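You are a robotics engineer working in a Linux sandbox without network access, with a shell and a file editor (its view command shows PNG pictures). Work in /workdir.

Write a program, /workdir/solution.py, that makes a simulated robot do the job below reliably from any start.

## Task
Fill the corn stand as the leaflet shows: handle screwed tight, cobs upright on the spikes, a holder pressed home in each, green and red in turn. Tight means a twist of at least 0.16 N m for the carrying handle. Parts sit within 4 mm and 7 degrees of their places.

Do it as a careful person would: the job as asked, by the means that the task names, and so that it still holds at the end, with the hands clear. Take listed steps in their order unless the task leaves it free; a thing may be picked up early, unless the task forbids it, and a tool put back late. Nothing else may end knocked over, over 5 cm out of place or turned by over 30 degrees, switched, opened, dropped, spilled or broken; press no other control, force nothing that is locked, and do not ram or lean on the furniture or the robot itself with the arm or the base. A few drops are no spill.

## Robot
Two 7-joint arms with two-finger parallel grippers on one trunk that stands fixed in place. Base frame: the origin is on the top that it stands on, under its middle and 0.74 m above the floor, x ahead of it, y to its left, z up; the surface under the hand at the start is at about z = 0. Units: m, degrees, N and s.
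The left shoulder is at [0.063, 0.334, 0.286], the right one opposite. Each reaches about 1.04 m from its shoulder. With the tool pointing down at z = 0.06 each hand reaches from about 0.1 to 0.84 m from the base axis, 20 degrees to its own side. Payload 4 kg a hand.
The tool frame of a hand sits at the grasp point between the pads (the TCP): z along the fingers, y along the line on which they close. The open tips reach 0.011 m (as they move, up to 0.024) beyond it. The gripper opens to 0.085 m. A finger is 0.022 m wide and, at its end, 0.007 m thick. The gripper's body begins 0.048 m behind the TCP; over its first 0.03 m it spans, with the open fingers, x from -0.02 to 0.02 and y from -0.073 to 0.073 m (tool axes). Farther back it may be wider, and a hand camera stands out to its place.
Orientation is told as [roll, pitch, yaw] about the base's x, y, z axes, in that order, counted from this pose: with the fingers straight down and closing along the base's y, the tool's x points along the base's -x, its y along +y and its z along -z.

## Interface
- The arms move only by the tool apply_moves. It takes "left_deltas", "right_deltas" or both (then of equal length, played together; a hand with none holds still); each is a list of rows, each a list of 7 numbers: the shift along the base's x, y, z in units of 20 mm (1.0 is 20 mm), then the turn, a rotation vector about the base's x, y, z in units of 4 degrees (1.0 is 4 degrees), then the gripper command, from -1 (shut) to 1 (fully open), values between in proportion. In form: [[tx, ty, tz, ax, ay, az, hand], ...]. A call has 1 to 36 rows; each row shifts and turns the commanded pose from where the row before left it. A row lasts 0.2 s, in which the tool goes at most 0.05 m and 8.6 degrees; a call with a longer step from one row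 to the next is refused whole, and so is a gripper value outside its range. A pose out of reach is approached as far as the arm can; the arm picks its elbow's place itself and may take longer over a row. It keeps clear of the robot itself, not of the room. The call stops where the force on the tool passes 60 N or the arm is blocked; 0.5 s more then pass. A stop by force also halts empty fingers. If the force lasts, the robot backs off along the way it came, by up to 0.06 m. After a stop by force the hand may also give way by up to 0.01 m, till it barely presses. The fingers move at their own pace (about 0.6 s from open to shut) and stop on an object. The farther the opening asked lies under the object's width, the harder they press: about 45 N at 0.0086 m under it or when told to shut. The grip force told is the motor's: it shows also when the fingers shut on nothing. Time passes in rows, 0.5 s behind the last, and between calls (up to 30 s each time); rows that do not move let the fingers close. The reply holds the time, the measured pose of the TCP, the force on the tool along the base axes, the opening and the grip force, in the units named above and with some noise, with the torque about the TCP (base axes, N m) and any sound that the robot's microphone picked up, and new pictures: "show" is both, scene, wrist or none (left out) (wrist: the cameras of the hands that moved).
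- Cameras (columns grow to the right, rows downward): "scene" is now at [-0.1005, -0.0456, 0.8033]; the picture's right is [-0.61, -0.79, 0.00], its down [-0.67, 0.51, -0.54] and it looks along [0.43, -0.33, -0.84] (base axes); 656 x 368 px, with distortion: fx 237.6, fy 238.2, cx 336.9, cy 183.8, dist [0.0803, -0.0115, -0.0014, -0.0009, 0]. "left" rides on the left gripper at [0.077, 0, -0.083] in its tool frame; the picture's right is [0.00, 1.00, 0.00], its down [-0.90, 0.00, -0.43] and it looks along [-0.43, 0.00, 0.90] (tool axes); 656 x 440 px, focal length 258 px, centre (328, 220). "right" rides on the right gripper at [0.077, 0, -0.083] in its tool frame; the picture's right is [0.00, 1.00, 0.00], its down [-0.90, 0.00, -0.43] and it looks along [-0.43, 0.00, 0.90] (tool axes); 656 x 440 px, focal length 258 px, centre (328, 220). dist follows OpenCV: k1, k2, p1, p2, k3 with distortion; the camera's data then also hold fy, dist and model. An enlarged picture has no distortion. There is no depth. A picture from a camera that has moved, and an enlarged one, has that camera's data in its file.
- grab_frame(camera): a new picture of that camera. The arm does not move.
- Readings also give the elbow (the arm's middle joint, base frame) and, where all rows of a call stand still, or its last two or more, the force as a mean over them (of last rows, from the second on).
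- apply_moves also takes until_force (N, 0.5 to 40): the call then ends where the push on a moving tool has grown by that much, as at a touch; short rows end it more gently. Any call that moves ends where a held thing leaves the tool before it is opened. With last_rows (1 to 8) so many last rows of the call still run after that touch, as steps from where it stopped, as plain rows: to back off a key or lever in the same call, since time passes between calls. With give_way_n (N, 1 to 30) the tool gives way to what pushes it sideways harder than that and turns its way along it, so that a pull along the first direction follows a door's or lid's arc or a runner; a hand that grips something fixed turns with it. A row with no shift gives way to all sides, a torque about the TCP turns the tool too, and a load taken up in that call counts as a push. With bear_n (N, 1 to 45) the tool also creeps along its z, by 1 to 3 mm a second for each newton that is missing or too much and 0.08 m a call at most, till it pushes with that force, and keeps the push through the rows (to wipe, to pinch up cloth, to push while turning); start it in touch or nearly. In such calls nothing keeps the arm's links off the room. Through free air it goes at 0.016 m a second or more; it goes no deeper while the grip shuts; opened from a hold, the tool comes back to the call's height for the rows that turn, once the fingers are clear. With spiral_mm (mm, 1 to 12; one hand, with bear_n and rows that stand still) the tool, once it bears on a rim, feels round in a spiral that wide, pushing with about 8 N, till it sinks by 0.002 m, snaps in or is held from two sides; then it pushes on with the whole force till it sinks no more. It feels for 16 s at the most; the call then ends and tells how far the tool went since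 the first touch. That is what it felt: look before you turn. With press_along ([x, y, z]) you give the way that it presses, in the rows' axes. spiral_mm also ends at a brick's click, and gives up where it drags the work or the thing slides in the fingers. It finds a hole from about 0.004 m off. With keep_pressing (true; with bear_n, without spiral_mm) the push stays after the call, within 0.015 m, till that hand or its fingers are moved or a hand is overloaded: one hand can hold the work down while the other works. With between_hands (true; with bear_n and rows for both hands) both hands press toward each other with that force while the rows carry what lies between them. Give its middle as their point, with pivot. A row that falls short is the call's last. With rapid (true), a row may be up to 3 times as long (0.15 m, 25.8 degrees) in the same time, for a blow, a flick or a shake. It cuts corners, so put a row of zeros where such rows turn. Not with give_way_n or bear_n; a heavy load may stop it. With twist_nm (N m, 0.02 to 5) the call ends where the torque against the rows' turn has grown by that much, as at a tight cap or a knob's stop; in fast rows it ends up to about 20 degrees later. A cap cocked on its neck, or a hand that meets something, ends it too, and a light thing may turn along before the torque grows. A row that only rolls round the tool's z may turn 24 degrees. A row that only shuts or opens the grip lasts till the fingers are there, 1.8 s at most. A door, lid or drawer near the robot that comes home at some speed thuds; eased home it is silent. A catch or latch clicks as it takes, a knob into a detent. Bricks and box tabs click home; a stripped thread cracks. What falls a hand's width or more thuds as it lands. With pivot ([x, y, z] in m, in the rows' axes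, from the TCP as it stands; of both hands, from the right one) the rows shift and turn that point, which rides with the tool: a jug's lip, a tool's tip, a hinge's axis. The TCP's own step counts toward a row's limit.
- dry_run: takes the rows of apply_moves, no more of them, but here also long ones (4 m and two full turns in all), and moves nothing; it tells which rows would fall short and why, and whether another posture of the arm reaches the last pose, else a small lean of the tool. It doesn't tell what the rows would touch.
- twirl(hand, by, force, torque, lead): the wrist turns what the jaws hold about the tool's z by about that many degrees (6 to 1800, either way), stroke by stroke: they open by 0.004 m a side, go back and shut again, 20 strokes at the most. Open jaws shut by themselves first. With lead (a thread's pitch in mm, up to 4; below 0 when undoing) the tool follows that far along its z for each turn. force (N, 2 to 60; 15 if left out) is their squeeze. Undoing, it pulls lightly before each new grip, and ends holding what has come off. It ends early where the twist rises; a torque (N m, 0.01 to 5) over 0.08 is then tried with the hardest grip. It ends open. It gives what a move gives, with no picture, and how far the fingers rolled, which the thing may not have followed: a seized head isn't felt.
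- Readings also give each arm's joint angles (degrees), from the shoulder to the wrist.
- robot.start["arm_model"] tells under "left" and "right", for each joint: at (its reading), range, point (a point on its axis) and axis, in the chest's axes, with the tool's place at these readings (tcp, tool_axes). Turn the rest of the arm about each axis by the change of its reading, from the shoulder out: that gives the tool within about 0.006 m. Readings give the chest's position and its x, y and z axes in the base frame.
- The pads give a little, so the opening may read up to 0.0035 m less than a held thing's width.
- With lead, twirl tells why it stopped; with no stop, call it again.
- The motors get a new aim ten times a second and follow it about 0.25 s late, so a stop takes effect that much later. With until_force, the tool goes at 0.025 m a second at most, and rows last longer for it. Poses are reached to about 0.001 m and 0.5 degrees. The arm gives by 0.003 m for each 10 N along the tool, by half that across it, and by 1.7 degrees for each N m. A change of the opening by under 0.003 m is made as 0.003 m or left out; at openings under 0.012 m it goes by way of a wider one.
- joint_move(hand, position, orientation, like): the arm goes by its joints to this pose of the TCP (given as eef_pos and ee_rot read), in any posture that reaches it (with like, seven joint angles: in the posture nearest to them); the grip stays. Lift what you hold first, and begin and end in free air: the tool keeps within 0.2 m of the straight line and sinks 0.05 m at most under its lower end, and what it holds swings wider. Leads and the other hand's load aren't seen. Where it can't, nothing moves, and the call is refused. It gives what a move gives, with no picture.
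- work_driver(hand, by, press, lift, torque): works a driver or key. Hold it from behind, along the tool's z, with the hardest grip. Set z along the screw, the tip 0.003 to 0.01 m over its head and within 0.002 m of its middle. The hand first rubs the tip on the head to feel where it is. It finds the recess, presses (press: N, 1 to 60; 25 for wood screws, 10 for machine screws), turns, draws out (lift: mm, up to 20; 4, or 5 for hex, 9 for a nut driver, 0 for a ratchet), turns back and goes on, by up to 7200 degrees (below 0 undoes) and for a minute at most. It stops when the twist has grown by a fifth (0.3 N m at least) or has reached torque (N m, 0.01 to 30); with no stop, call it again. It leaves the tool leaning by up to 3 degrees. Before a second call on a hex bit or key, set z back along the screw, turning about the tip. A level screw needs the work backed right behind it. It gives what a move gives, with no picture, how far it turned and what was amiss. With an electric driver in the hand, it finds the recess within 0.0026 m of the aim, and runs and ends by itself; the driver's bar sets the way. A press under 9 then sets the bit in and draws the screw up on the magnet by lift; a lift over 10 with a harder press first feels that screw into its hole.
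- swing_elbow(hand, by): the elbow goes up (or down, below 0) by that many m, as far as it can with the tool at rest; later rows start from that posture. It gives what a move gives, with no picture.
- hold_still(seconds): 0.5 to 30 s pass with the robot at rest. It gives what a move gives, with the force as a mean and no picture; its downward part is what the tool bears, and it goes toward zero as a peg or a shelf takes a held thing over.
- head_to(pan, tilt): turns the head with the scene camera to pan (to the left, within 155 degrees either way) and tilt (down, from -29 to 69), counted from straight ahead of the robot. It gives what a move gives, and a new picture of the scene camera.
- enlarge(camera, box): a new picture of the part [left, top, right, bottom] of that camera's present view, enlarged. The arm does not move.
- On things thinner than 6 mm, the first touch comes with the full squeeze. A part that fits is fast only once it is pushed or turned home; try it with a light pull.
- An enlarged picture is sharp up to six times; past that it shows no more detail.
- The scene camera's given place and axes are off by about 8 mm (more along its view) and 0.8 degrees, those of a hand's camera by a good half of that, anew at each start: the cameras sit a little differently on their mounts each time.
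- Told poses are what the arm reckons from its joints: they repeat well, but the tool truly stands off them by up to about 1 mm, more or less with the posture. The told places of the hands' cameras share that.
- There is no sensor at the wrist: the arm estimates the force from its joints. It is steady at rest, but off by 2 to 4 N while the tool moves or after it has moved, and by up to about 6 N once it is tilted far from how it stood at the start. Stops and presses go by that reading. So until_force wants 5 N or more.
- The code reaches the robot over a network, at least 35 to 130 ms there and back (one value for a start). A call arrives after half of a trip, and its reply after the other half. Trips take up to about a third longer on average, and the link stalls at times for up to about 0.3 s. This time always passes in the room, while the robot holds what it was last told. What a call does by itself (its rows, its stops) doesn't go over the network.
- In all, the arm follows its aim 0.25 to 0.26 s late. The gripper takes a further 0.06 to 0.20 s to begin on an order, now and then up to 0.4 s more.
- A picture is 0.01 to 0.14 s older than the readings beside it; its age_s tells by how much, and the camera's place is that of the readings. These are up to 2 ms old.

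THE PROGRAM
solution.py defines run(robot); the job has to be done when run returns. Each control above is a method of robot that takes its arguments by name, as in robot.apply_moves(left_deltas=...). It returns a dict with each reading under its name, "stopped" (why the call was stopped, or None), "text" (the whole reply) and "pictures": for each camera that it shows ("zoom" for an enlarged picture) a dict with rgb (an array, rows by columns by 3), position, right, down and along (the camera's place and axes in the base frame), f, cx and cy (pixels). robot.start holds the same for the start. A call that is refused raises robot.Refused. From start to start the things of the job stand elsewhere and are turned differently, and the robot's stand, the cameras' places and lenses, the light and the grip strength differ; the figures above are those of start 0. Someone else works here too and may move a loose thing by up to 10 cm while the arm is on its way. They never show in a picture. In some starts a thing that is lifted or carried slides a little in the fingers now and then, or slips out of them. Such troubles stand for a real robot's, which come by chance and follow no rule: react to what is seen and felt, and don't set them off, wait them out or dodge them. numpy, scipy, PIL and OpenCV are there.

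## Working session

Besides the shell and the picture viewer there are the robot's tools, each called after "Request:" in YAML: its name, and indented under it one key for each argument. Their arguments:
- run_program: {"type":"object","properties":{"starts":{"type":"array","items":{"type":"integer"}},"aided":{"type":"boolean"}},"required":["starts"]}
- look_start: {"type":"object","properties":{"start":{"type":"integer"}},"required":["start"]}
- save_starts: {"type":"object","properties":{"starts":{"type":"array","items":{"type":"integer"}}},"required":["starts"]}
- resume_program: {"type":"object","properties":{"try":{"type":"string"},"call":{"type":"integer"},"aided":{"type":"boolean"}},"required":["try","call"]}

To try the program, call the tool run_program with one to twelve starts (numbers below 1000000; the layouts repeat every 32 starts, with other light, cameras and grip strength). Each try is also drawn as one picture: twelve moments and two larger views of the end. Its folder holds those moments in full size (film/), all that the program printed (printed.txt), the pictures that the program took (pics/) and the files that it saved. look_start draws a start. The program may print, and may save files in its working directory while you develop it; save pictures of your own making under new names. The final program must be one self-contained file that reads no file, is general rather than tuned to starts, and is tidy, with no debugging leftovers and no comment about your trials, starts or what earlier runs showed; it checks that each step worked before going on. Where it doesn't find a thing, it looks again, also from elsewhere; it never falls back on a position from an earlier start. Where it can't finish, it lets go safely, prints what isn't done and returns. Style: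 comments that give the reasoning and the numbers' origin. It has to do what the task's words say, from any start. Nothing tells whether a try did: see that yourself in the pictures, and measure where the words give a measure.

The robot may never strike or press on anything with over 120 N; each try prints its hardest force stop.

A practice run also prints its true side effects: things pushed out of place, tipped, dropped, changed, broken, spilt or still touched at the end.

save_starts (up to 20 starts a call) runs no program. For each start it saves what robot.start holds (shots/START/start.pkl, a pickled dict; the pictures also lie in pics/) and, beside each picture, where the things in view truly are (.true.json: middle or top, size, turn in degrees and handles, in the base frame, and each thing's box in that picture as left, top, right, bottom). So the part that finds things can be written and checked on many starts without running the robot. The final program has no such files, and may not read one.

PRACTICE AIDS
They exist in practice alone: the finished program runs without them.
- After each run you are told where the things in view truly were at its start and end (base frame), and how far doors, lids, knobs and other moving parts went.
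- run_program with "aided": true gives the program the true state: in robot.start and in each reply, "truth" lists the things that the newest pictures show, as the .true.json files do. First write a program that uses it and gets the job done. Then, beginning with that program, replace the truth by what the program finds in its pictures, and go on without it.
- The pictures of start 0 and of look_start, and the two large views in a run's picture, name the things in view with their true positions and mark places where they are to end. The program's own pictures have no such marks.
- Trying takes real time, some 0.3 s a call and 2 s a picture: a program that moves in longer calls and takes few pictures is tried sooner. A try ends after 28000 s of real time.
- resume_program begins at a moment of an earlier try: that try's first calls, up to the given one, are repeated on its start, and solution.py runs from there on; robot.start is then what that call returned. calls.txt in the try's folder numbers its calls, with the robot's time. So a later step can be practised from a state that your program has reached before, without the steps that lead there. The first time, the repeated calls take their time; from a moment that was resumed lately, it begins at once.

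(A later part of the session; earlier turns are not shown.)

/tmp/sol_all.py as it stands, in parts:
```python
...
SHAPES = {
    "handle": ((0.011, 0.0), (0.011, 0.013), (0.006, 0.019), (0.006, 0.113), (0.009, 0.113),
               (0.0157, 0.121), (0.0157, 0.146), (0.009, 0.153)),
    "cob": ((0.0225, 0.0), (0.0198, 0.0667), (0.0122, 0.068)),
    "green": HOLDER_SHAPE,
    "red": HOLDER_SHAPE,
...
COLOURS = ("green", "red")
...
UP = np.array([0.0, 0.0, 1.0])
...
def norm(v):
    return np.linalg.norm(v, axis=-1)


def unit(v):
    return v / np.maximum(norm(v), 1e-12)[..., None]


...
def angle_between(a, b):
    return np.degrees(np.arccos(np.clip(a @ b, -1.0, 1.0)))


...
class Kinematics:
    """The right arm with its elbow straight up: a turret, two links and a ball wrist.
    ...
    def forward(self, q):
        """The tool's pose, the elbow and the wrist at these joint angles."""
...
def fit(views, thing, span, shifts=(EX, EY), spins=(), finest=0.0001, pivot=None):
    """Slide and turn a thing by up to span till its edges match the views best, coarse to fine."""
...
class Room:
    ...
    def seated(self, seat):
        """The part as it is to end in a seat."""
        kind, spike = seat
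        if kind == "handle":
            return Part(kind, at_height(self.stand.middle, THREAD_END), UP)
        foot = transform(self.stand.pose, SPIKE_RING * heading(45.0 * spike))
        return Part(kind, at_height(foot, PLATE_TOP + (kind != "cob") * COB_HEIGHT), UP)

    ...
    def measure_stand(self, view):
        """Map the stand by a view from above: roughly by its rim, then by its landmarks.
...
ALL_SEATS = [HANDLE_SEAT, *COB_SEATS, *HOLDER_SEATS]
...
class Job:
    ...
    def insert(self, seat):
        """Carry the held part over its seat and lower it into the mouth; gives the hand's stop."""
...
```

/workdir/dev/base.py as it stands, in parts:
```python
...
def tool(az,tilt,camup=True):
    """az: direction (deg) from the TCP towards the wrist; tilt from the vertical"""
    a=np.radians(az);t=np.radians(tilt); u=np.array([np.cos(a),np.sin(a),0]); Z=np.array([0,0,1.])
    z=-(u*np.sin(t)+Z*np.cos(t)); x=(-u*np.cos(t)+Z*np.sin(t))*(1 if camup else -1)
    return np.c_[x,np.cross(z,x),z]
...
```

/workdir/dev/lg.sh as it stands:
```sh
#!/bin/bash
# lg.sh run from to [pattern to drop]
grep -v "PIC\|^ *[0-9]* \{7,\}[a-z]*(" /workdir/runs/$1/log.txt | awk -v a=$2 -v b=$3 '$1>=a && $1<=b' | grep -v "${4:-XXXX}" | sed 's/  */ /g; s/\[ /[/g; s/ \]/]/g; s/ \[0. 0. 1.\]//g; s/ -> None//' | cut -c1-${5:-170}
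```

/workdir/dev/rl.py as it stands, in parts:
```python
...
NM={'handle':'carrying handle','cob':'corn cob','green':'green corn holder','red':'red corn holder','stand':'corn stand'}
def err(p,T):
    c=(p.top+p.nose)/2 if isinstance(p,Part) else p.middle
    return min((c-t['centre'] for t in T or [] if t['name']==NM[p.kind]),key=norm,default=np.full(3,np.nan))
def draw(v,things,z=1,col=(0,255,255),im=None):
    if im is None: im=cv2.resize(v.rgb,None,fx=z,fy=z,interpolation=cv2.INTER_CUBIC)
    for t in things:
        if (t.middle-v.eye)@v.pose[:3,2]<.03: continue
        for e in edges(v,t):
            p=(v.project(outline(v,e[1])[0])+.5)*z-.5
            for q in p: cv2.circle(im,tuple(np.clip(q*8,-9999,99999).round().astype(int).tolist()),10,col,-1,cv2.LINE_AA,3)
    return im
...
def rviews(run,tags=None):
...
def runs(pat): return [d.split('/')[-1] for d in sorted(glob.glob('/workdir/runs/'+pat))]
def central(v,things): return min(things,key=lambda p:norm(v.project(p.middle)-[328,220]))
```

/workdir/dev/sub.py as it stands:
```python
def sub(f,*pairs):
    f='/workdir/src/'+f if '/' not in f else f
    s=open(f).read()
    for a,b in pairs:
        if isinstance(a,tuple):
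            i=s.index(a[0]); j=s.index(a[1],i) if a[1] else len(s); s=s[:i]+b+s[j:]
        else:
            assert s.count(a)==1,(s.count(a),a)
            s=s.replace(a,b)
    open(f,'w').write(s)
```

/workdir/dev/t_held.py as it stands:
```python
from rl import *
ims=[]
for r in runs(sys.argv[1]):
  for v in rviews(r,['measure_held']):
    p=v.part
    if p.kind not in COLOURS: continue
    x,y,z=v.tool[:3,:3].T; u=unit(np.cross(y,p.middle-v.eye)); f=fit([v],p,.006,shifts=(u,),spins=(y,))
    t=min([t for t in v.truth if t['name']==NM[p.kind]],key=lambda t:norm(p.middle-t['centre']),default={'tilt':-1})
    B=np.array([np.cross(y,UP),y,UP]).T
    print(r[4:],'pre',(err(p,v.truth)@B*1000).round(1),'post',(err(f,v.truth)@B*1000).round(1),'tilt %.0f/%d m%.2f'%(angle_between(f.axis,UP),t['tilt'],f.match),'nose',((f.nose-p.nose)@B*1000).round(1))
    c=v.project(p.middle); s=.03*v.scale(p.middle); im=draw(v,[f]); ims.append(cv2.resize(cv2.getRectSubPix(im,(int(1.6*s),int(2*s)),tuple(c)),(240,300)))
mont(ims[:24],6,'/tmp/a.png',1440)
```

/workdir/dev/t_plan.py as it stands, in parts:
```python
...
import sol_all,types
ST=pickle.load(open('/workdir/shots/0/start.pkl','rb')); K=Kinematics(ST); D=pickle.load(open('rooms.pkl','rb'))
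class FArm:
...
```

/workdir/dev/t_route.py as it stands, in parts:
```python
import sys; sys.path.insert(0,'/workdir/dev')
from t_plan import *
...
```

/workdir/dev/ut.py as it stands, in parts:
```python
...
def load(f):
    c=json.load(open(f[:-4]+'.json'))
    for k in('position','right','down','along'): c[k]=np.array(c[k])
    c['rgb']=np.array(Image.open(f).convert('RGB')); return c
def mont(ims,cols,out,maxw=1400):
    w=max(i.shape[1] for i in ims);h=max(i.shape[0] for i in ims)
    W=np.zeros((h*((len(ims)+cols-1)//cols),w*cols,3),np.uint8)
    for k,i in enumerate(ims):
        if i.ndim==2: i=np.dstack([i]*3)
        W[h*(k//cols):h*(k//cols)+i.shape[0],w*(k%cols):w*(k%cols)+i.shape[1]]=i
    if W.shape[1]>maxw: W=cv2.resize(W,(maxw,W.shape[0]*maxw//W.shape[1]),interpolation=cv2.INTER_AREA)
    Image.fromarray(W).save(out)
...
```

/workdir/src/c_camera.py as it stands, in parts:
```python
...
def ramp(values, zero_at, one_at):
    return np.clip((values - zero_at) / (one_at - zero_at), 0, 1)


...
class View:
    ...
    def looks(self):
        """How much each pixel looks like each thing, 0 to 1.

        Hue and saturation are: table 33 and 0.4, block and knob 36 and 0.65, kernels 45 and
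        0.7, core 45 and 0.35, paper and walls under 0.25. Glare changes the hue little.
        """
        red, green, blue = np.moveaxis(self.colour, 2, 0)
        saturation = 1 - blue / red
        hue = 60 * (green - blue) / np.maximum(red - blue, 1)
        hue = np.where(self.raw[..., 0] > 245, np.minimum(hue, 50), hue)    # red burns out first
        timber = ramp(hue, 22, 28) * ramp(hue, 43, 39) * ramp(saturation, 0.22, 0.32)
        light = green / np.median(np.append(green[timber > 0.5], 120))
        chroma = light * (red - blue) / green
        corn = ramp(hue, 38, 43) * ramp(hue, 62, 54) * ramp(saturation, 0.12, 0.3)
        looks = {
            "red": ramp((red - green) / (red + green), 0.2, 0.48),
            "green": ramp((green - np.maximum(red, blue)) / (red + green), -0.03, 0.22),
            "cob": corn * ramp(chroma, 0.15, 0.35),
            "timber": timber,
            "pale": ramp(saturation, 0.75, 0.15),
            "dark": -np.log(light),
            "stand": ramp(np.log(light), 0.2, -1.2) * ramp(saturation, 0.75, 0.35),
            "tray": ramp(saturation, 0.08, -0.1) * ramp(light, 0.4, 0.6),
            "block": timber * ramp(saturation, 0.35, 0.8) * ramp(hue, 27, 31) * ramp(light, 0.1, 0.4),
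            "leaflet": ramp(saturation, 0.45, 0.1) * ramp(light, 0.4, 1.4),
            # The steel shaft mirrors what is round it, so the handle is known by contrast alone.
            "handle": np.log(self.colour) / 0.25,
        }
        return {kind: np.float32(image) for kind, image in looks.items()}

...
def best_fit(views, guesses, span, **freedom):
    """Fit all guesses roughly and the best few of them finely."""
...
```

View /tmp/a.png

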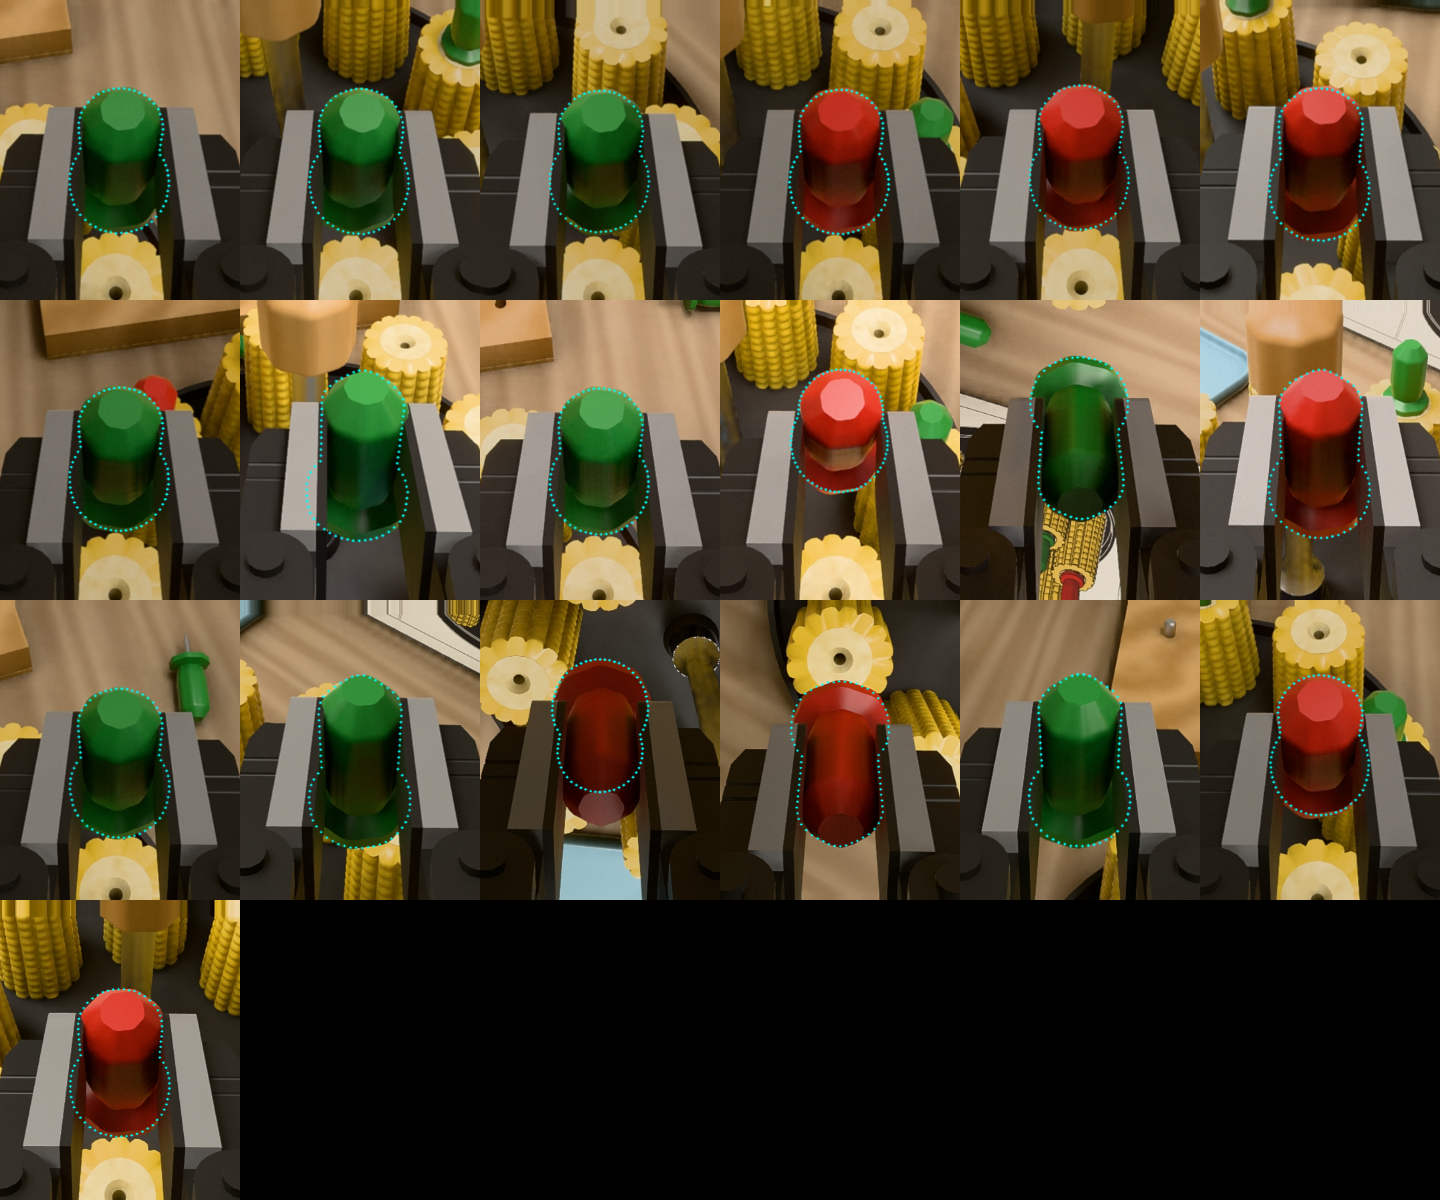

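```bash
cd /workdir/dev && cat > t_la.py <<'E'
from rl import *
o={}
for r in runs(sys.argv[1]):
  for v in rviews(r,['look_again']):
    p=central(v,v.room.loose)
    if p.kind not in sys.argv[2]: continue
    f=best_fit([v],[p],.009); e=err(f,v.truth); a=unit(f.axis*[1,1,0]+1e-9)
    if norm(e)<.02: o.setdefault(p.kind,[]).append((e@a*1000,e@np.cross(UP,a)*1000,f.match))
for k,x in o.items(): x=np.array(x); print(k,len(x),'mean',x.mean(0).round(2),'sd',x.std(0).round(2),'max',np.abs(x).max(0).round(2),'min m',x[:,2].min())
E
python t_la.py '019*' red,green; python - <<'E'
import sys; sys.path.insert(0,'/workdir/dev')
from sub import sub
sub('c_camera.py',('ramp((red - green) / (red + green), 0.2, 0.48)','ramp((red - green - np.abs(green - blue)) / (red + green), 0.05, 0.33)'))
E
python t_la.py '019*' red;  python t_held.py '019*62'; python - <<'E'
import pickle,glob,numpy as np
for f in sorted(glob.glob('/workdir/runs/019*[42]/jm.pkl')):
    M=pickle.load(open(f,'rb'))
    for i,(a,b,c,dt,e) in enumerate(M):
        if a[5]*b[5]<0 and c is not None and min(abs(a[5]),abs(b[5]))>3: print(i,a.round().astype(int),b.round().astype(int),int(c[5]))
E
```

```text
red 14 mean [ 0.29 -0.17  0.81] sd [0.48 0.57 0.02] max [1.09 1.46 0.82] min m 0.7667946598182039
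green 17 mean [ 0.37 -0.13  0.8 ] sd [0.53 0.64 0.02] max [1.42 1.33 0.83] min m 0.734483722479013
red 14 mean [ 0.22 -0.19  0.81] sd [0.48 0.56 0.02] max [0.86 1.39 0.83] min m 0.7717540332993983
start62 pre [-1.4  0.3  0.5] post [-0.6  0.3  0.2] tilt 1/2 m0.80 nose [ 1.3  0.  -0.3]
start62 pre [-0.4 -0.5  0.3] post [-0.3 -0.5  0.2] tilt 0/1 m0.76 nose [ 0.3  0.  -0.1]
start62 pre [-0.1  0.4  0.4] post [-0.4  0.4  0.3] tilt 1/0 m0.76 nose [-0.6 -0.  -0.1]
start62 pre [-2.3 -0.7  0.4] post [-0.7 -0.7  2. ] tilt 17/19 m0.81 nose [-5.7  0.   2.6]
start62 pre [-0.5  1.3  1.6] post [-0.6  1.3  1.7] tilt 0/2 m0.80 nose [-0.1 -0.   0.1]
start62 pre [109.4 110.3  90. ] post [106.5 110.3  91.1] tilt 5/0 m0.78 nose [-5.1  0.   1.2]
start62 pre [-1.3 -1.1  0.8] post [-0.9 -1.1  0.6] tilt 1/1 m0.73 nose [-0.3 -0.  -0.3]
68 [ 12   5   5 126 -82 -13  42] [-33 -15   0 128 -10  63  67] 62
78 [ 24   7   1 128 -69  -8  13] [-17 -21   0 131  -3  60  18] 60
81 [-88  34   0 115  24  32 -13] [-86  34   0 118  62  -4 -15] -4
85 [-41   8  -5 127  72  -7 -28] [  7 -20   0 131   7  61 -39] 60
88 [-35   8   0 120 -28  27  12] [ -1 -15   0 118 -68  -8  11] -7
93 [ 18  10   2 128 -76  -7  36] [-33 -15   0 128 -10  63  67] 62
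96 [-101   13    2  107    6   27  -37] [-98 -15   0 118  53  -7 -30] -6
100 [-41   6  -3 128  79  -8 -28] [  6 -20   0 131   7  61 -39] 61
107 [-30 -15   1 118  74 -20  -1] [-24 -18   0 125  35  20   9] 20
133 [-33   7   0 120  59   9  71] [-50  36   0 109 123 -42 122] -42
141 [  6 -15  -1 118 -71 -13  20] [-17 -21   0 132  -3  60  18] 60
15 [  5 -20   0 131   6  61 -38] [ 45  10   0 118 -68  -7  -6] -6
38 [ 35   9   2 118 -70  -8  20] [-17 -22   0 132  -3  60  18] 60
46 [-17 -22   0 132  -4  60  18] [ 34   9   0 118 -73  -8  23] -8
127 [-70  32   2 114 -42  28   2] [-33  30   1 116 -80 -13   7] -11
133 [  7   5   4 124 -81 -14  40] [-33 -15   0 128 -10  63  68] 63
145 [-55   6  -1 130  66 -15   1] [-17 -21   0 132  -3  60  18] 60
170 [ 12 -15  -1 118 -65 -11  14] [-17 -21   0 132  -3  60  18] 60
177 [ 12   7   1 126 -81  -6  41] [-33 -15   0 128 -10  63  68] 62
186 [-43   7  -1 130  74  -7 -23] [  6 -20   0 131   7  61 -39] 61
```

```bash
cd /workdir/dev && cat > /tmp/t.py <<'E'
import sys; sys.path.insert(0,'/workdir/dev')
from rl import *
K=Kinematics(pickle.load(open('/workdir/shots/0/start.pkl','rb')))
R={0:[],1:[]}
for f in sorted(glob.glob('/workdir/runs/019*/jm.pkl')):
    M=pickle.load(open(f,'rb'))
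    for i,(a,b,c,dt,e) in enumerate(M):
        tr=np.array([K.forward(q)[0] for q in np.linspace(a,b,21)]); up=tr[0][:3,:3].T@UP
        tilt=np.array([angle_between(t[:3,:3]@up,UP) for t in tr]); tz=np.array([angle_between(t[:3,2],-UP) for t in tr])
        if a[5]*b[5]<0 or c is None: R[c is None].append((tz[0],tz[-1],tz.max(),tilt[-1],tilt.max()-tilt[-1]))
for k in R: print(k,' '.join(str(np.round(x).astype(int)).replace(' ',',').replace(',,',',').replace(',,',',') for x in R[k]))
E
python /tmp/t.py; cd ..; grep -h -B3 -A3 "fell short" runs/019_start62/log.txt | cut -c1-200 | head -20
```

```text
0 [76,53,76,33,0] [77,10,77,69,0] [52,10,53,44,0] [48,10,48,42,0] [12,30,30,24,0] [47,10,47,40,0] [31,80,80,52,0] [45,10,45,37,0] [33,81,81,62,0] [48,10,49,41,0] [83,57,83,32,0] [65,30,65,56,0] [49,35,50,31,1] [81,10,81,75,0] [43,78,78,37,0] [52,10,52,42,0] [20,76,76,58,0] [10,47,47,49,0] [46,35,46,17,6] [65,76,77,15,0] [81,10,81,75,0] [35,54,54,21,0] [51,10,53,43,0] [49,35,49,24,0] [58,10,58,50,0] [51,10,52,43,0] [45,79,79,41,0] [78,45,78,34,0] [50,81,81,48,0] [79,10,79,71,0] [10,55,55,52,0] [56,10,56,49,0] [10,56,56,49,0] [77,10,77,69,0] [21,38,38,24,0] [54,10,54,46,0] [52,10,52,46,0] [82,10,82,75,0] [48,10,49,40,0] [45,10,45,38,0]
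1 [37,79,79,42,0] [35,33,35,54,0] [33,62,62,57,0] [76,47,76,39,0] [57,74,74,19,0] [30,76,76,68,0] [30,76,76,68,0] [65,30,65,56,0] [77,48,77,46,0] [41,77,77,53,0] [77,51,77,45,0] [73,50,73,25,0] [35,35,35,57,0] [42,77,77,35,0] [77,40,77,39,0] [42,77,77,35,0] [62,10,62,52,0] [10,62,62,53,0] [62,10,62,53,0] [10,62,62,53,0] [62,10,62,53,0] [10,62,62,53,0] [20,36,36,41,0] [36,77,77,80,0] [54,82,82,28,0] [74,53,74,22,0] [44,77,77,33,0] [77,44,77,35,0] [30,47,52,22,2] [48,37,48,31,0]
  1168  insert -> Stop([ 294.4 -462.3   99. ] z[ 0.75  0.63 -0.22] cam40 op26 c0.5)
  1168   SOUND heard: snap
  1175  press 45.0000 -> None at [ 295.2 -460.7   96. ] F [5. 6. 4.] op 15.2
  1179  !rise Trouble('the arm fell short')
  1179 !fill Trouble('the arm fell short')
  1179 >back_off
  1182 back_off -> None
  1192  travel Stop([ 249.  -371.5  264.9] z[ 0.17 -0.   -0.98] cam-0 op85 c0.0) 0.0000 -> None
```

```bash
cd /workdir; cat > dev/t_press.py <<'E'
import re,glob,sys,numpy as np
def vec(s): return np.array([float(x) for x in s.split()])
for f in sorted(glob.glob(f'/workdir/runs/{sys.argv[1]}/log.txt')):
    L=open(f).read().splitlines()
    for i,l in enumerate(L):
        m=re.search(r'>insert \(\'(\w+)\', (\d)',l)
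        if m: kind=m[1]+m[2]; snd=''
        if 'SOUND' in l: snd=(snd if 'snd' in dir() else '')+l.split(':')[-1]
        m=re.search(r'lower \[(.*?)\] -> \S+ at \[(.*?)\] F \[(.*?)\]',l)
        if m: goal,at,F=map(vec,m.groups())
        m=re.search(r' press .* at \[(.*?)\] F \[(.*?)\] op (\S+)',l)
        if m and kind[:-1] in sys.argv[2]: print(f.split('/')[-2][4:],l.split()[0],kind,'touch',(at-goal).round(1),F,'end',(vec(m[1])-goal).round(1),vec(m[2]),m[3],snd,'SHORT' if 'short' in L[i+1] else '')
E
python dev/t_press.py '019*' green,red,handle; python dev/t_press.py '019*62' cob; grep -h SOUND runs/019*/log.txt | awk '{$1="";print}' | sort | uniq -c; grep -h '!' runs/019*/log.txt | grep -v "Attrib\|!fill\|!fetch\|!pick\|!insert" | tr -s ' '
```

```text
start34 132 handle0 touch [-0.5  0.1  5.3] [-2. -0. -1.] end [-0.4  0.1  5.3] [-3.  0.  5.] 31.5  
start34 652 green4 touch [-0.3 -0.4  3. ] [ 2. -1.  9.] end [ 0.1 -1.4 -6.3] [ 2. -4.  7.] 15.1  snap 
start34 739 green2 touch [-0.3  0.6  5.2] [ 4. -1.  4.] end [ 0.6 -1.6 -3.3] [ 3. -2.  6.] 15.1  snap 
start34 794 green6 touch [-0.3  0.   5.8] [1. 2. 1.] end [ 0.2  0.6 -2.8] [1. 3. 3.] 15.1  snap 
start34 852 red3 touch [0.  0.4 2.6] [ 3.  0. 10.] end [ 0.  -1.9 -6. ] [ 3. -3.  8.] 15.1  snap 
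start34 914 red5 touch [0.5 0.3 9. ] [ 0.  2. -2.] end [0.4 0.6 2.5] [0. 0. 5.] 15.1  snap 
start34 973 red7 touch [ 0.7 -0.1  6.7] [-1.  0. -2.] end [ 0.4  0.3 -1.7] [-1.  1.  4.] 15.1  snap 
start34 1180 green0 touch [0.3 0.6 4.5] [ 4. -2.  3.] end [ 0.1 -0.8 -3.5] [ 3. -3.  7.] 15.1  snap 
start37 102 handle0 touch [-0.1 -0.1  5.2] [ 0. -0.  1.] end [-0.1 -0.2  5.2] [0. 1. 6.] 31.7  
start38 96 handle0 touch [-0.1 -0.1  4.9] [-2.  1. -1.] end [-0.1 -0.1  4.9] [-3.  2.  3.] 31.7  
start38 780 green6 touch [ 0.1 -0.2 -0.9] [-2. -0.  1.] end [ -0.5  -1.7 -21.2] [-2. -2.  4.] 15.1  
start39 94 handle0 touch [-0.9  0.5  5.6] [-1.  3.  4.] end [-0.9  0.5  5.6] [-1.  3.  4.] 31.6  
start40 98 handle0 touch [0.1 0.2 5.1] [-2. -0.  2.] end [0.1 0.2 5.1] [-2. -0.  5.] 31.6  
start40 676 green4 touch [-0.5 -0.7  2.8] [-4.  0.  9.] end [-0.7 -1.8 -6.2] [-4. -2.  7.] 15.1  snap 
start40 956 red3 touch [-1.  -0.2  3.8] [-3. -2.  3.] end [ -0.6  -0.5 -10.3] [-5. -3.  4.] 14.8  snap 
start40 1006 green0 touch [1.  0.2 1.5] [0. 1. 7.] end [  1.2   0.3 -12.8] [0. 1. 4.] 15.1  snap 
start40 1065 red5 touch [0.5 0.2 2.8] [0. 0. 8.] end [ 1.5  1.5 -6.3] [1. 4. 5.] 15.1  
start62 96 handle0 touch [-0.3  0.2  5.3] [-0. -1.  0.] end [-0.2  0.2  5.3] [-2. -1.  5.] 31.6  
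start62 1088 green4 touch [-0.6 -1.1  4.4] [ 4. -2.  3.] end [-0.3 -1.3 -3. ] [ 3. -3.  8.] 15.2  snap 
start62 1175 green6 touch [-0.7  0.6  3.5] [ 2.  5. -2.] end [ 0.8  1.6 -3. ] [5. 6. 4.] 15.2  snap SHORT
start62 1238 green6 touch [-0.2  0.7 -0.4] [1. 1. 0.] end [ 1.2 -0.2 -8.6] [0. 1. 7.] 15.2  snap 
start62 1303 red7 touch [-0.2  0.6  3.4] [-2.  1.  7.] end [  0.    1.2 -11.6] [0. 2. 4.] 15.2  snap 
start62 1362 green0 touch [-0.3  0.8  4.9] [ 6. -0.  3.] end [ 0.2 -0.6 -1.6] [ 8. -1.  6.] 15.2  snap 
start62 1429 red3 touch [-0.5 -0.5  7.2] [ 4. -1.  2.] end [-0.2 -1.2  1.3] [ 4. -1.  5.] 15.2  snap 
start62 1494 red5 touch [0.1 0.6 5.6] [ 2.  4. -2.] end [ 1.   1.1 -3.8] [2. 4. 3.] 15.2  snap 
start62 517 cob4 touch [-0.4  2.1  1.9] [1. 5. 3.] end [-0.3  1.7  1.3] [1. 3. 2.] 41.3  
start62 563 cob3 touch [-0.1 -0.1  0.4] [ 2. -0.  0.] end [0.2 0.6 0. ] [2. 1. 5.] 42.0  
start62 648 cob5 touch [0.1 0.3 0.6] [-0.  1.  0.] end [ 0.2 -0.5  0.3] [ 0. -1.  4.] 41.6  
start62 689 cob2 touch [-0.5  0.   0.3] [-1.  0.  0.] end [-0.3  0.2  0. ] [-1. -0.  5.] 41.3  
start62 798 cob6 touch [-0.1  0.   0.3] [0. 1. 0.] end [ 0.5 -0.7  0.2] [ 1. -1.  3.] 41.6  
start62 890 cob1 touch [-0.3  0.1  0.2] [ 0.  1. -0.] end [0.  0.2 0.1] [-2.  0.  5.] 42.0  
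start62 930 cob0 touch [0.1 0.6 4.4] [0. 1. 1.] end [0.4 0.6 4.3] [0. 3. 5.] 40.0  
start62 969 cob7 touch [-0.1  0.2 -0.2] [-0.  1.  1.] end [-0.2  0.1 -0.3] [-0.  2.  5.] 41.6  
     16  SOUND heard: snap
      3  SOUND heard: thud
 1011 !travel Trouble('the arm fell short')
 1078 !travel Trouble('the arm fell short')
 1080 !travel Trouble('the arm fell short')
 1080 !put_down Trouble('the arm fell short')
 1080 !back_off Trouble('the arm fell short')
 280 !rise Trouble('the cob part slipped out of the fingers')
 495 !rise Trouble('the cob part slipped out of the fingers')
 700 !lower Trouble('the green part slipped out of the fingers')
 700 !put_down Trouble('the green part slipped out of the fingers')
 700 !shift Trouble('the green part slipped out of the fingers')
 720 !travel Trouble('the arm fell short')
 797 !travel Trouble('the red part slipped out of the fingers')
 860 !rise Trouble('the red part slipped out of the fingers')
 722 !travel Trouble('the red part slipped out of the fingers')
 722 !put_down Trouble('the red part slipped out of the fingers')
 722 !shift Trouble('the red part slipped out of the fingers')
 823 !rise Trouble('the cob part slipped out of the fingers')
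 1000 !rise Trouble('the green part slipped out of the fingers')
 1179 !rise Trouble('the arm fell short')
 1524 !rise Trouble('the green part slipped out of the fingers')
 1524 !shift Trouble('the green part slipped out of the fingers')
```

```bash
cd /workdir; dev/lg.sh 019_start38 275 345 "travel" 150 | head -22;  dev/lg.sh 019_start38 490 560 "travel" 150 | head -24; cd dev; cat > t_seat.py <<'E'
from rl import *
from multiprocessing import Pool
def one(r):
  o=[]
  for v in rviews(r,['inspect_stand']):
    R=v.room
    if not R.measure_stand(v): print('no stand',v.file); continue
    for seat in ALL_SEATS:
        w=R.seated(seat); e=err(w,v.truth); there=norm(e)<.005
        if seat[0]=='red' and not there and seat in R.filled: continue
        if seat[0]=='cob' and any((c,seat[1]) in R.filled for c in COLOURS): continue
        f=fit([v],w,.006); o.append((seat[0],bool(there),f.match,norm(f.foot-w.foot)*1000))
  return o
O=sum(Pool(2).map(one,runs(sys.argv[1])),[])
for k in SHAPES:
    for t in (True,False):
        x=np.array([o[2:] for o in O if o[0]==k and o[1]==t])
        if len(x): print(k,t,len(x),'match',np.percentile(x[:,0],[0,5,50,95,100]).round(2),'d',np.percentile(x[:,1],[0,5,50,95,100]).round(1))
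E
python t_seat.py '019*'
```

```text
 277 lower [382.3 -391.1 64.4] -> -0.0002 at [382.4 -391.2 64.2] F [-2. 1. 0.] op 57.6
 278 STOP apply_moves stopped in row 5 (right hand): the held thing left the tool; the commanded pose is now the measured one
 280 !rise Trouble('the cob part slipped out of the fingers')
 280 !pick Trouble('the cob part slipped out of the fingers')
 280 !fetch Trouble('the cob part slipped out of the fingers')
 280 !fill Trouble('the cob part slipped out of the fingers')
 280 >back_off
 283 back_off
 285 inspect_stand -> view stand([310.2 -569.9] -45.0 m0.71)
 285 fit shows_seated cob([255.8 -515.1 8.] m0.72) d [0.7 -0.4 0.]
 285 shows_seated view ('cob', 4) -> True
 285 >map_room
 319 JM odd [19. 2. 2. 101. 5. 70. -33.] [-26. -0. 0. 116. 10. 60. -68.] [-4. -1. 23. 117. 11. 60. -68.] dt 2.6 e 0.4
 322 inspect_stand -> view stand([310.2 -569.5] -45.0 m0.72)
 322 map_room
 322 >fill ('cob', 4)
 323 JM odd [-4. -1. 23. 117. 11. 60. -68.] [-43. 0. 0. 122. 0. 58. -137.] [-14. -0. 30. 123. 0. 58. -136.] dt 4.2 e 0.3
 335 lower [255.1 -514.3 68.4] -> 0.0001 at [254.8 -514.3 68.5] F [-2. 1. -1.] op 58.3
 342 press 20.0000 at [255. -514.3 68.2] F [-2. 1. 4.] op 41.9
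 492 lower [302.5 -256. 63.9] -> 0.0005 at [303. -256.1 64.4] F [-1. 2. 1.] op 58.3
 494 STOP apply_moves stopped in row 6 (right hand): the held thing left the tool; the commanded pose is now the measured one
 495 !rise Trouble('the cob part slipped out of the fingers')
 495 !pick Trouble('the cob part slipped out of the fingers')
 495 !fetch Trouble('the cob part slipped out of the fingers')
 495 !fill Trouble('the cob part slipped out of the fingers')
 495 >back_off
 498 back_off
 501 inspect_stand -> view stand([310.7 -569.8] -45.1 m0.63)
 501 fit shows_seated cob([384.4 -568.9 8.] m0.17) d [-4.4 1. 0.]
 501 shows_seated view ('cob', 1) -> False
 501 >map_room
 516 JM odd [-54. 4. -0. 85. 0. 81. 0.] [-79. -2. 0. 99. 0. 59. -0.] [-66. -3. 13. 99. 1. 59. -0.] dt 2.1 e 0.7
 530 inspect_stand -> view stand([311.3 -570.] -45.1 m0.63)
 530 map_room
 530 >fill ('cob', 1)
 530 >fetch ('cob', 1)
 530 >pick cob([309.4 -266.9 4.] m0.81) plan
 540 look_again cob([309.4 -266.9 4.] m0.81) -> cob([309.5 -266. 4.] m0.83)
 548 lower [309.5 -266. 64.4] -> 0.0003 at [308.9 -265.8 64.7] F [-3. -0. -1.] op 58.3
 551 rise at [309.1 -265.6 154.3] F [-1. 2. -2.] op 40.9
 551 pick -> cob([309.5 -266. 4.] m0.83) held cob([0.5 0. 60.7] [0.002 -0. -1.] m0.83)
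 551 fetch
 551 >insert ('cob', 1)
handle True 109 match [0.84 0.84 0.85 0.85 0.85] d [0.  0.  0.4 0.7 1. ]
handle False 6 match [0.3  0.3  0.34 0.43 0.46] d [5.8 6.2 8.  8.6 8.7]
cob True 433 match [0.31 0.7  0.8  0.87 0.91] d [0.  0.  0.5 0.9 3.3]
cob False 363 match [0.03 0.05 0.18 0.33 0.35] d [ 0.2  2.9  8.3 10.4 12.7]
green True 73 match [0.71 0.71 0.74 0.78 0.79] d [0.1 0.2 0.5 1.1 1.3]
green False 387 match [0.   0.   0.   0.02 0.06] d [ 0.   0.   1.   7.3 10.1]
red True 29 match [0.63 0.65 0.69 0.75 0.76] d [0.  0.3 0.5 0.9 1.1]
red False 416 match [0.   0.   0.   0.06 0.62] d [ 0.   0.   0.   9.3 12.7]
```

```bash
cd /workdir; dev/lg.sh 019_start62 140 300 "JM\|fit \|inspect" 190 | head -24;  dev/lg.sh 019_start38 675 705 "JM" 170 | head; dev/lg.sh 019_start62 700 725 "JM" 170 | head -12; dev/lg.sh 019_start62 900 931 "JM\|travel" 170 | head -12
```

```text
 147 STOP twirl the twist at the wrist rose to the torque asked for
 147 twirl head pan, tilt: [-33.0, 50.6] | fingers rolled: 685.0 | strokes: 6 | stopped: the twist at the wrist rose to the torque asked for
 216 screw_tight at [309.8 -370.5 155.2] F [1. 0. 0.] op 47.2
 220 rise at [309.5 -370.7 244.9] F [-0. -0. 1.] op 41.3
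 221 travel Stop([256.8 -340.1 264.9] z[0.15 -0.09 -0.98] cam-30 op85 c0.0) 0.0000
 221 shows_seated view ('handle', 0) -> True
 221 fill
 221 >fill ('cob', 4)
 221 >fetch ('cob', 4)
 221 >pick cob([277.7 -56. 4.] m0.90) plan
 239 travel Stop([273.7 -52. 61.7] z[0.54 -0.54 -0.64] cam-45 op58 c2.3)
 239 look_again cob([277.7 -56. 4.] m0.90) -> cob([278.8 -55.5 4.] m0.81)
 241 travel Stop([274.8 -51.5 61.7] z[0.54 -0.54 -0.64] cam-45 op58 c2.3)
 247 lower [274.8 -51.5 61.7] -> 0.0003 at [274.4 -51.4 62.] F [3. 2. 1.] op 58.0
 251 rise at [274.5 -52. 151.6] F [3. 2. -0.] op 41.3
 251 pick -> cob([278.8 -55.5 4.] m0.81) held cob([-40.5 -0. 42.] [0.765 0. -0.644] m0.81)
 251 fetch
 251 >insert ('cob', 4)
 271 travel Stop([230.4 -376.8 66.] z[0.13 0.75 -0.64] cam80 op52 c0.1)
 271 stand_in_place -> True
 275 lower [230.4 -376.8 66.] -> 0.0348 at [230.4 -376.2 100.8] F [1. 2. -1.] op 41.3
 277 rise 0.0552 at [229.9 -376.8 155.3] F [1. 1. -3.] op 41.3
 278 travel Stop([230.4 -376.8 66.] z[0.13 0.75 -0.64] cam80 op52 c0.1)
 294 travel Stop([278.8 -318. 264.9] z[0.09 -0.15 -0.98] cam-60 op85 c0.0) 0.0000
 680 travel Stop([244.6 -993. 28.2] z[0. 0. -1.] cam-86 op29 c0.0)
 680 look_again green([243.4 -974.1 10.8] [0.061 -0.991 -0.122] m0.81) -> green([243.5 -972.8 10.8] [0.086 -0.989 -0.122] m0.78)
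 681 travel Stop([245.1 -991.6 28.2] z[0. 0. -1.] cam-85 op29 c0.0)
 687 lower [245.1 -991.6 28.2] -> -0.0008 at [244.7 -991.3 27.4] F [0. 1. 0.] op 28.4
 690 rise at [244.7 -991.4 117.6] F [-2. 1. -2.] op 15.7
 690 pick -> green([243.5 -972.8 10.8] [0.086 -0.989 -0.122] m0.78) held green([-18.7 -0. 16.8] [0.993 -0. 0.122] m0.78)
 697 travel Stop([92.2 -773.9 28.2] z[0. 0. -1.] cam-85 op29 c0.3)
 697 STOP apply_moves stopped in row 14 (right hand): the held thing left the tool; the commanded pose is now the measured one
 700 !lower Trouble('the green part slipped out of the fingers')
 700 !put_down Trouble('the green part slipped out of the fingers')
 706 travel Stop([388.9 -504.9 23.7] z[0. 0. -1.] cam75 op56 c5.7)
 706 look_again red([398.5 -504.2 10.8] [-0.988 -0.094 -0.122] m0.65) -> red([399.5 -504.5 10.8] [-0.987 -0.106 -0.122] m0.75)
 708 travel Stop([389.8 -505.3 23.7] z[0. 0. -1.] cam76 op56 c6.1)
 714 lower [389.8 -505.3 23.7] -> -0.0005 at [390.3 -505.2 23.2] F [1. -1. 0.] op 56.0
 718 rise at [389.8 -504.6 113.2] F [1. -0. -0.] op 48.4
 718 pick -> red([399.5 -504.5 10.8] [-0.987 -0.106 -0.122] m0.75) held red([2.9 0. 12.8] [-0.941 -0. 0.337] m0.75)
 718 STOP joint_move stopped (right hand): the held thing left the tool; the commanded pose is now the measured one
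 718 SOUND heard: thud
 722 !travel Trouble('the red part slipped out of the fingers')
 722 !put_down Trouble('the red part slipped out of the fingers')
 722 !shift Trouble('the red part slipped out of the fingers')
 722 !fill Trouble('the red part slipped out of the fingers')
 903 look_again cob([449.4 -183.3 4.] m0.80) -> cob([449.7 -182.4 4.] m0.89)
 911 lower [449.7 -182.4 64.4] -> 0.0003 at [449.2 -182.4 64.7] F [0. 1. 1.] op 58.0
 915 rise at [449.4 -182.9 154.8] F [1. -0. -1.] op 40.8
 915 pick -> cob([449.7 -182.4 4.] m0.89) held cob([-0. -0. 61.] [-0. -0. -1.] m0.89)
 915 fetch
 915 >insert ('cob', 0)
 917 stand_in_place -> True
 925 lower [387.6 -372. 69.] -> 0.0044 at [387.7 -371.4 73.4] F [0. 1. 1.] op 40.0
 925 insert -> Stop([387.6 -372. 69.] z[0. 0. -1.] cam-40 op52 c0.0)
 930 press 20.0000 at [388. -371.4 73.3] F [0. 3. 5.] op 40.0
```

```bash
cd /workdir; dev/lg.sh 019_start62 278 520 "JM\|fit \|inspect\|travel\|rise\|>" 150 | head -24; cd dev; cat > /tmp/t.py <<'E'
import sys; sys.path.insert(0,'/workdir/dev')
from rl import *
ims=[]
for r in runs('019*'):
  for v in rviews(r,['stand_in_place']):
    p=v.part
    if p.kind!='cob': continue
    x,y,z=v.tool[:3,:3].T; B=np.array([np.cross(y,UP),y,UP]).T
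    t=min([t for t in v.truth if t['name']==NM[p.kind]],key=lambda t:norm(p.middle-t['centre']),default={'tilt':-1})
    e=err(p,v.truth)@B*1000
    if 2<norm(e)<30 or t['tilt']>1: print(r[4:],'lean %.0f'%angle_between(z,-UP),e.round(1),t['tilt'],'op %.1f'%(v.opening*1000)); ims.append(draw(v,[p]))
mont(ims[:6],3,'/tmp/a.png',1500)
E
python /tmp/t.py
```

```text
 356 !insert Trouble("the cob part doesn't go into its seat")
 356 !fill Trouble("the cob part doesn't go into its seat")
start38 lean 0 [ 0.4 -0.1  6.3] 0 op 40.0
start62 lean 50 [-5.1 -1.1  0.8] 16 op 41.3
start62 lean 50 [-2.2 -1.1  1.1] 4 op 41.3
start62 lean 0 [0.2 0.9 4.2] 0 op 40.0
```

View /tmp/a.png

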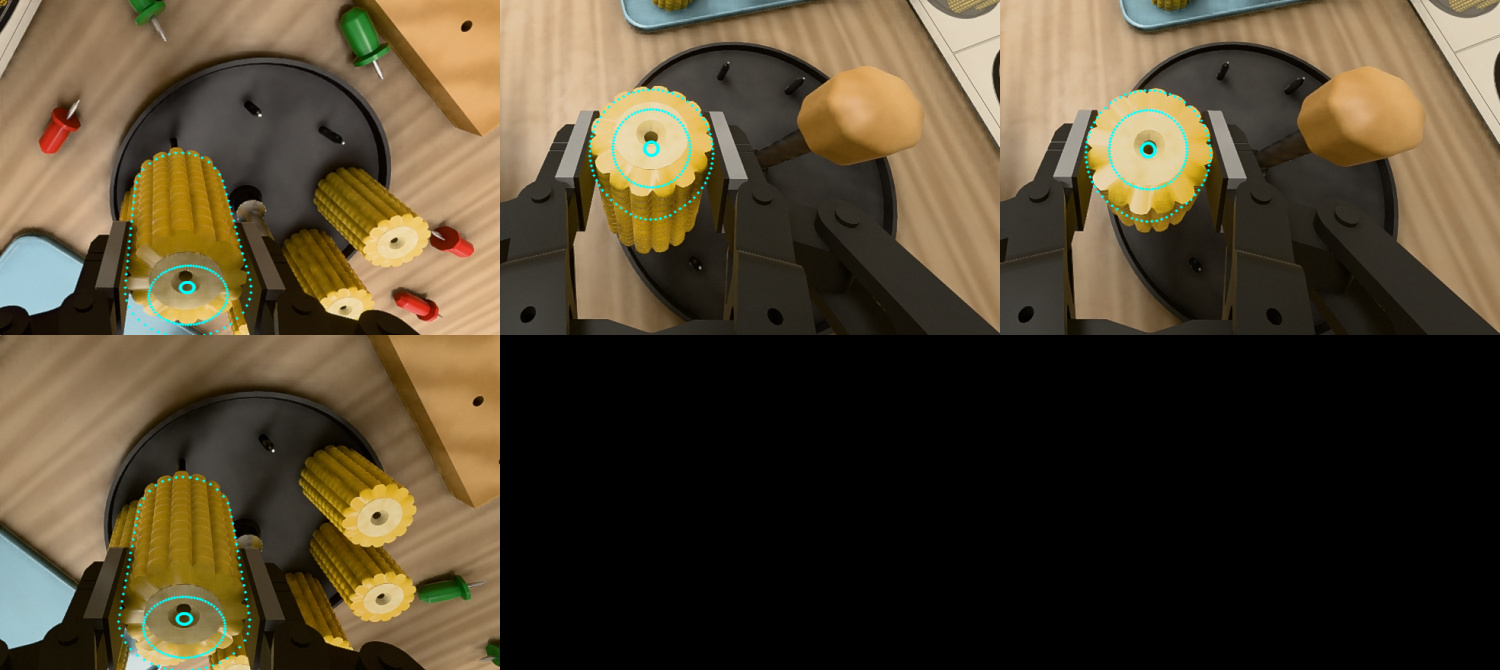

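```bash
cd /workdir/dev; cat > /tmp/t.py <<'E'
import sys; sys.path.insert(0,'/workdir/dev')
from rl import *
for r in runs('01[59]*'):
  o=[]; last=None
  for v in rviews(r,['stand_in_place'] if '019' in r else ['measure_held']):
    p=v.part
    if p.kind!='cob': continue
    x,y,z=v.tool[:3,:3].T; B=np.array([np.cross(y,UP),y,UP]).T
    t=min([t for t in v.truth if t['name']==NM[p.kind]],key=lambda t:norm(p.middle-t['centre']),default={'tilt':-1})
    e=err(p,v.truth)@B*1000
    f=fit([v],p,.009,shifts=(p.axis,),spins=(y,),pivot=p.foot+.053*p.axis); d=(f.nose-p.nose)@B*1000
    o.append('L%.0f:%.1f(%.1f),%.0f(%.0f)'%(angle_between(z,-UP),d[0],-e[0]*53/19,d[2],-e[2]))
  print(r[4:],' '.join(o[:9]))
E
python /tmp/t.py
```

```text
start32 L20:-1.7(-1.1),-1(0) L50:0.5(-0.2),1(-0) L20:-2.2(-1.2),0(0) L0:0.9(2.0),1(0) L0:0.3(2.3),1(0) L0:-1.2(-0.6),-1(0) L0:0.3(0.4),0(1) L20:0.5(1.2),-3(-0) L20:-3.5(-1.3),-2(0)
start34 L20:-2.9(0.9),4(0) L50:1.0(-1.6),-0(-0) L20:-2.8(-2.9),0(-0) L0:-1.9(-0.4),0(0) L0:-0.3(-0.8),-0(0) L0:-1.9(0.5),0(0) L0:-0.7(0.2),1(0) L20:-0.0(1.9),-1(-1)
start37 L35:-1.0(-3.8),-0(-0) L1:-0.2(0.5),-0(0) L0:-0.5(-0.3),-1(-1) L20:-4.7(0.3),8(-0) L20:-2.2(-1.8),1(1) L20:-1.2(-2.0),1(0) L20:-0.5(-2.0),1(1) L20:-0.9(-1.4),-0(-0)
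start39 L0:-0.3(2.4),0(0) L0:-0.9(0.2),0(0) L0:-0.7(0.3),1(-0) L0:-1.0(0.1),0(0) L0:-1.0(0.2),0(-0) L0:-0.7(1.9),1(1) L0:-0.0(4.6),1(0) L0:-1.0(0.6),0(-0) L20:0.3(-0.1),0(-0)
start40 L20:-0.9(-2.3),1(0) L20:-0.0(-1.6),-6(-6)
start62 L20:2.6(-2.8),-9(-5)
start34 L50:2.4(-0.9),3(0) L20:-0.3(0.8),1(-1) L20:0.9(0.8),-5(1) L0:-1.0(-0.2),0(-0) L0:-0.3(2.2),1(-0) L0:-1.4(0.7),0(1) L0:0.0(1.4),-0(-1) L20:2.2(1.8),-2(-1)
start37 L50:-1.9(1.8),1(0) L20:-0.9(0.4),-1(0) L20:-1.0(-0.8),0(-0) L20:-2.1(-2.2),2(0) L20:0.5(-3.0),-1(0) L20:-4.0(-2.2),3(0) L35:-0.2(0.5),-0(-0)
start38 L0:-0.5(-0.1),0(-1) L0:-0.9(1.0),0(-0) L0:0.2(-2.2),-1(0) L0:-0.7(-2.3),-0(0) L0:0.3(-1.2),-6(-6) L20:0.2(0.9),-1(-1) L20:1.4(-1.9),-2(-0)
start39 L0:-0.0(-2.9),0(1) L0:-1.0(-2.6),0(0) L0:-1.9(-1.6),4(0) L0:-0.0(-0.2),0(0) L0:0.0(1.7),1(0) L20:-2.4(2.0),1(-0) L20:-2.4(1.1),2(0) L20:0.7(0.2),-4(-0)
start40 L50:-1.2(-0.3),3(0) L35:3.8(0.5),-0(0) L20:-2.2(-2.7),1(0) L20:-1.2(-1.6),-1(0) L20:-4.5(-1.9),3(0) L0:-1.6(-3.9),-1(0) L20:-1.2(-2.0),1(-0) L20:-2.1(-1.9),-1(0)
start62 L50:14.4(14.3),4(-1) L50:2.9(6.0),1(-1) L20:-0.3(1.4),1(0) L20:-1.6(-1.4),-1(0) L0:-0.5(0.6),0(-0) L0:-0.5(-0.1),0(-0) L0:-1.4(-1.8),0(-0) L0:-0.9(-0.5),-5(-4) L20:0.5(3.5),-2(0)
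```

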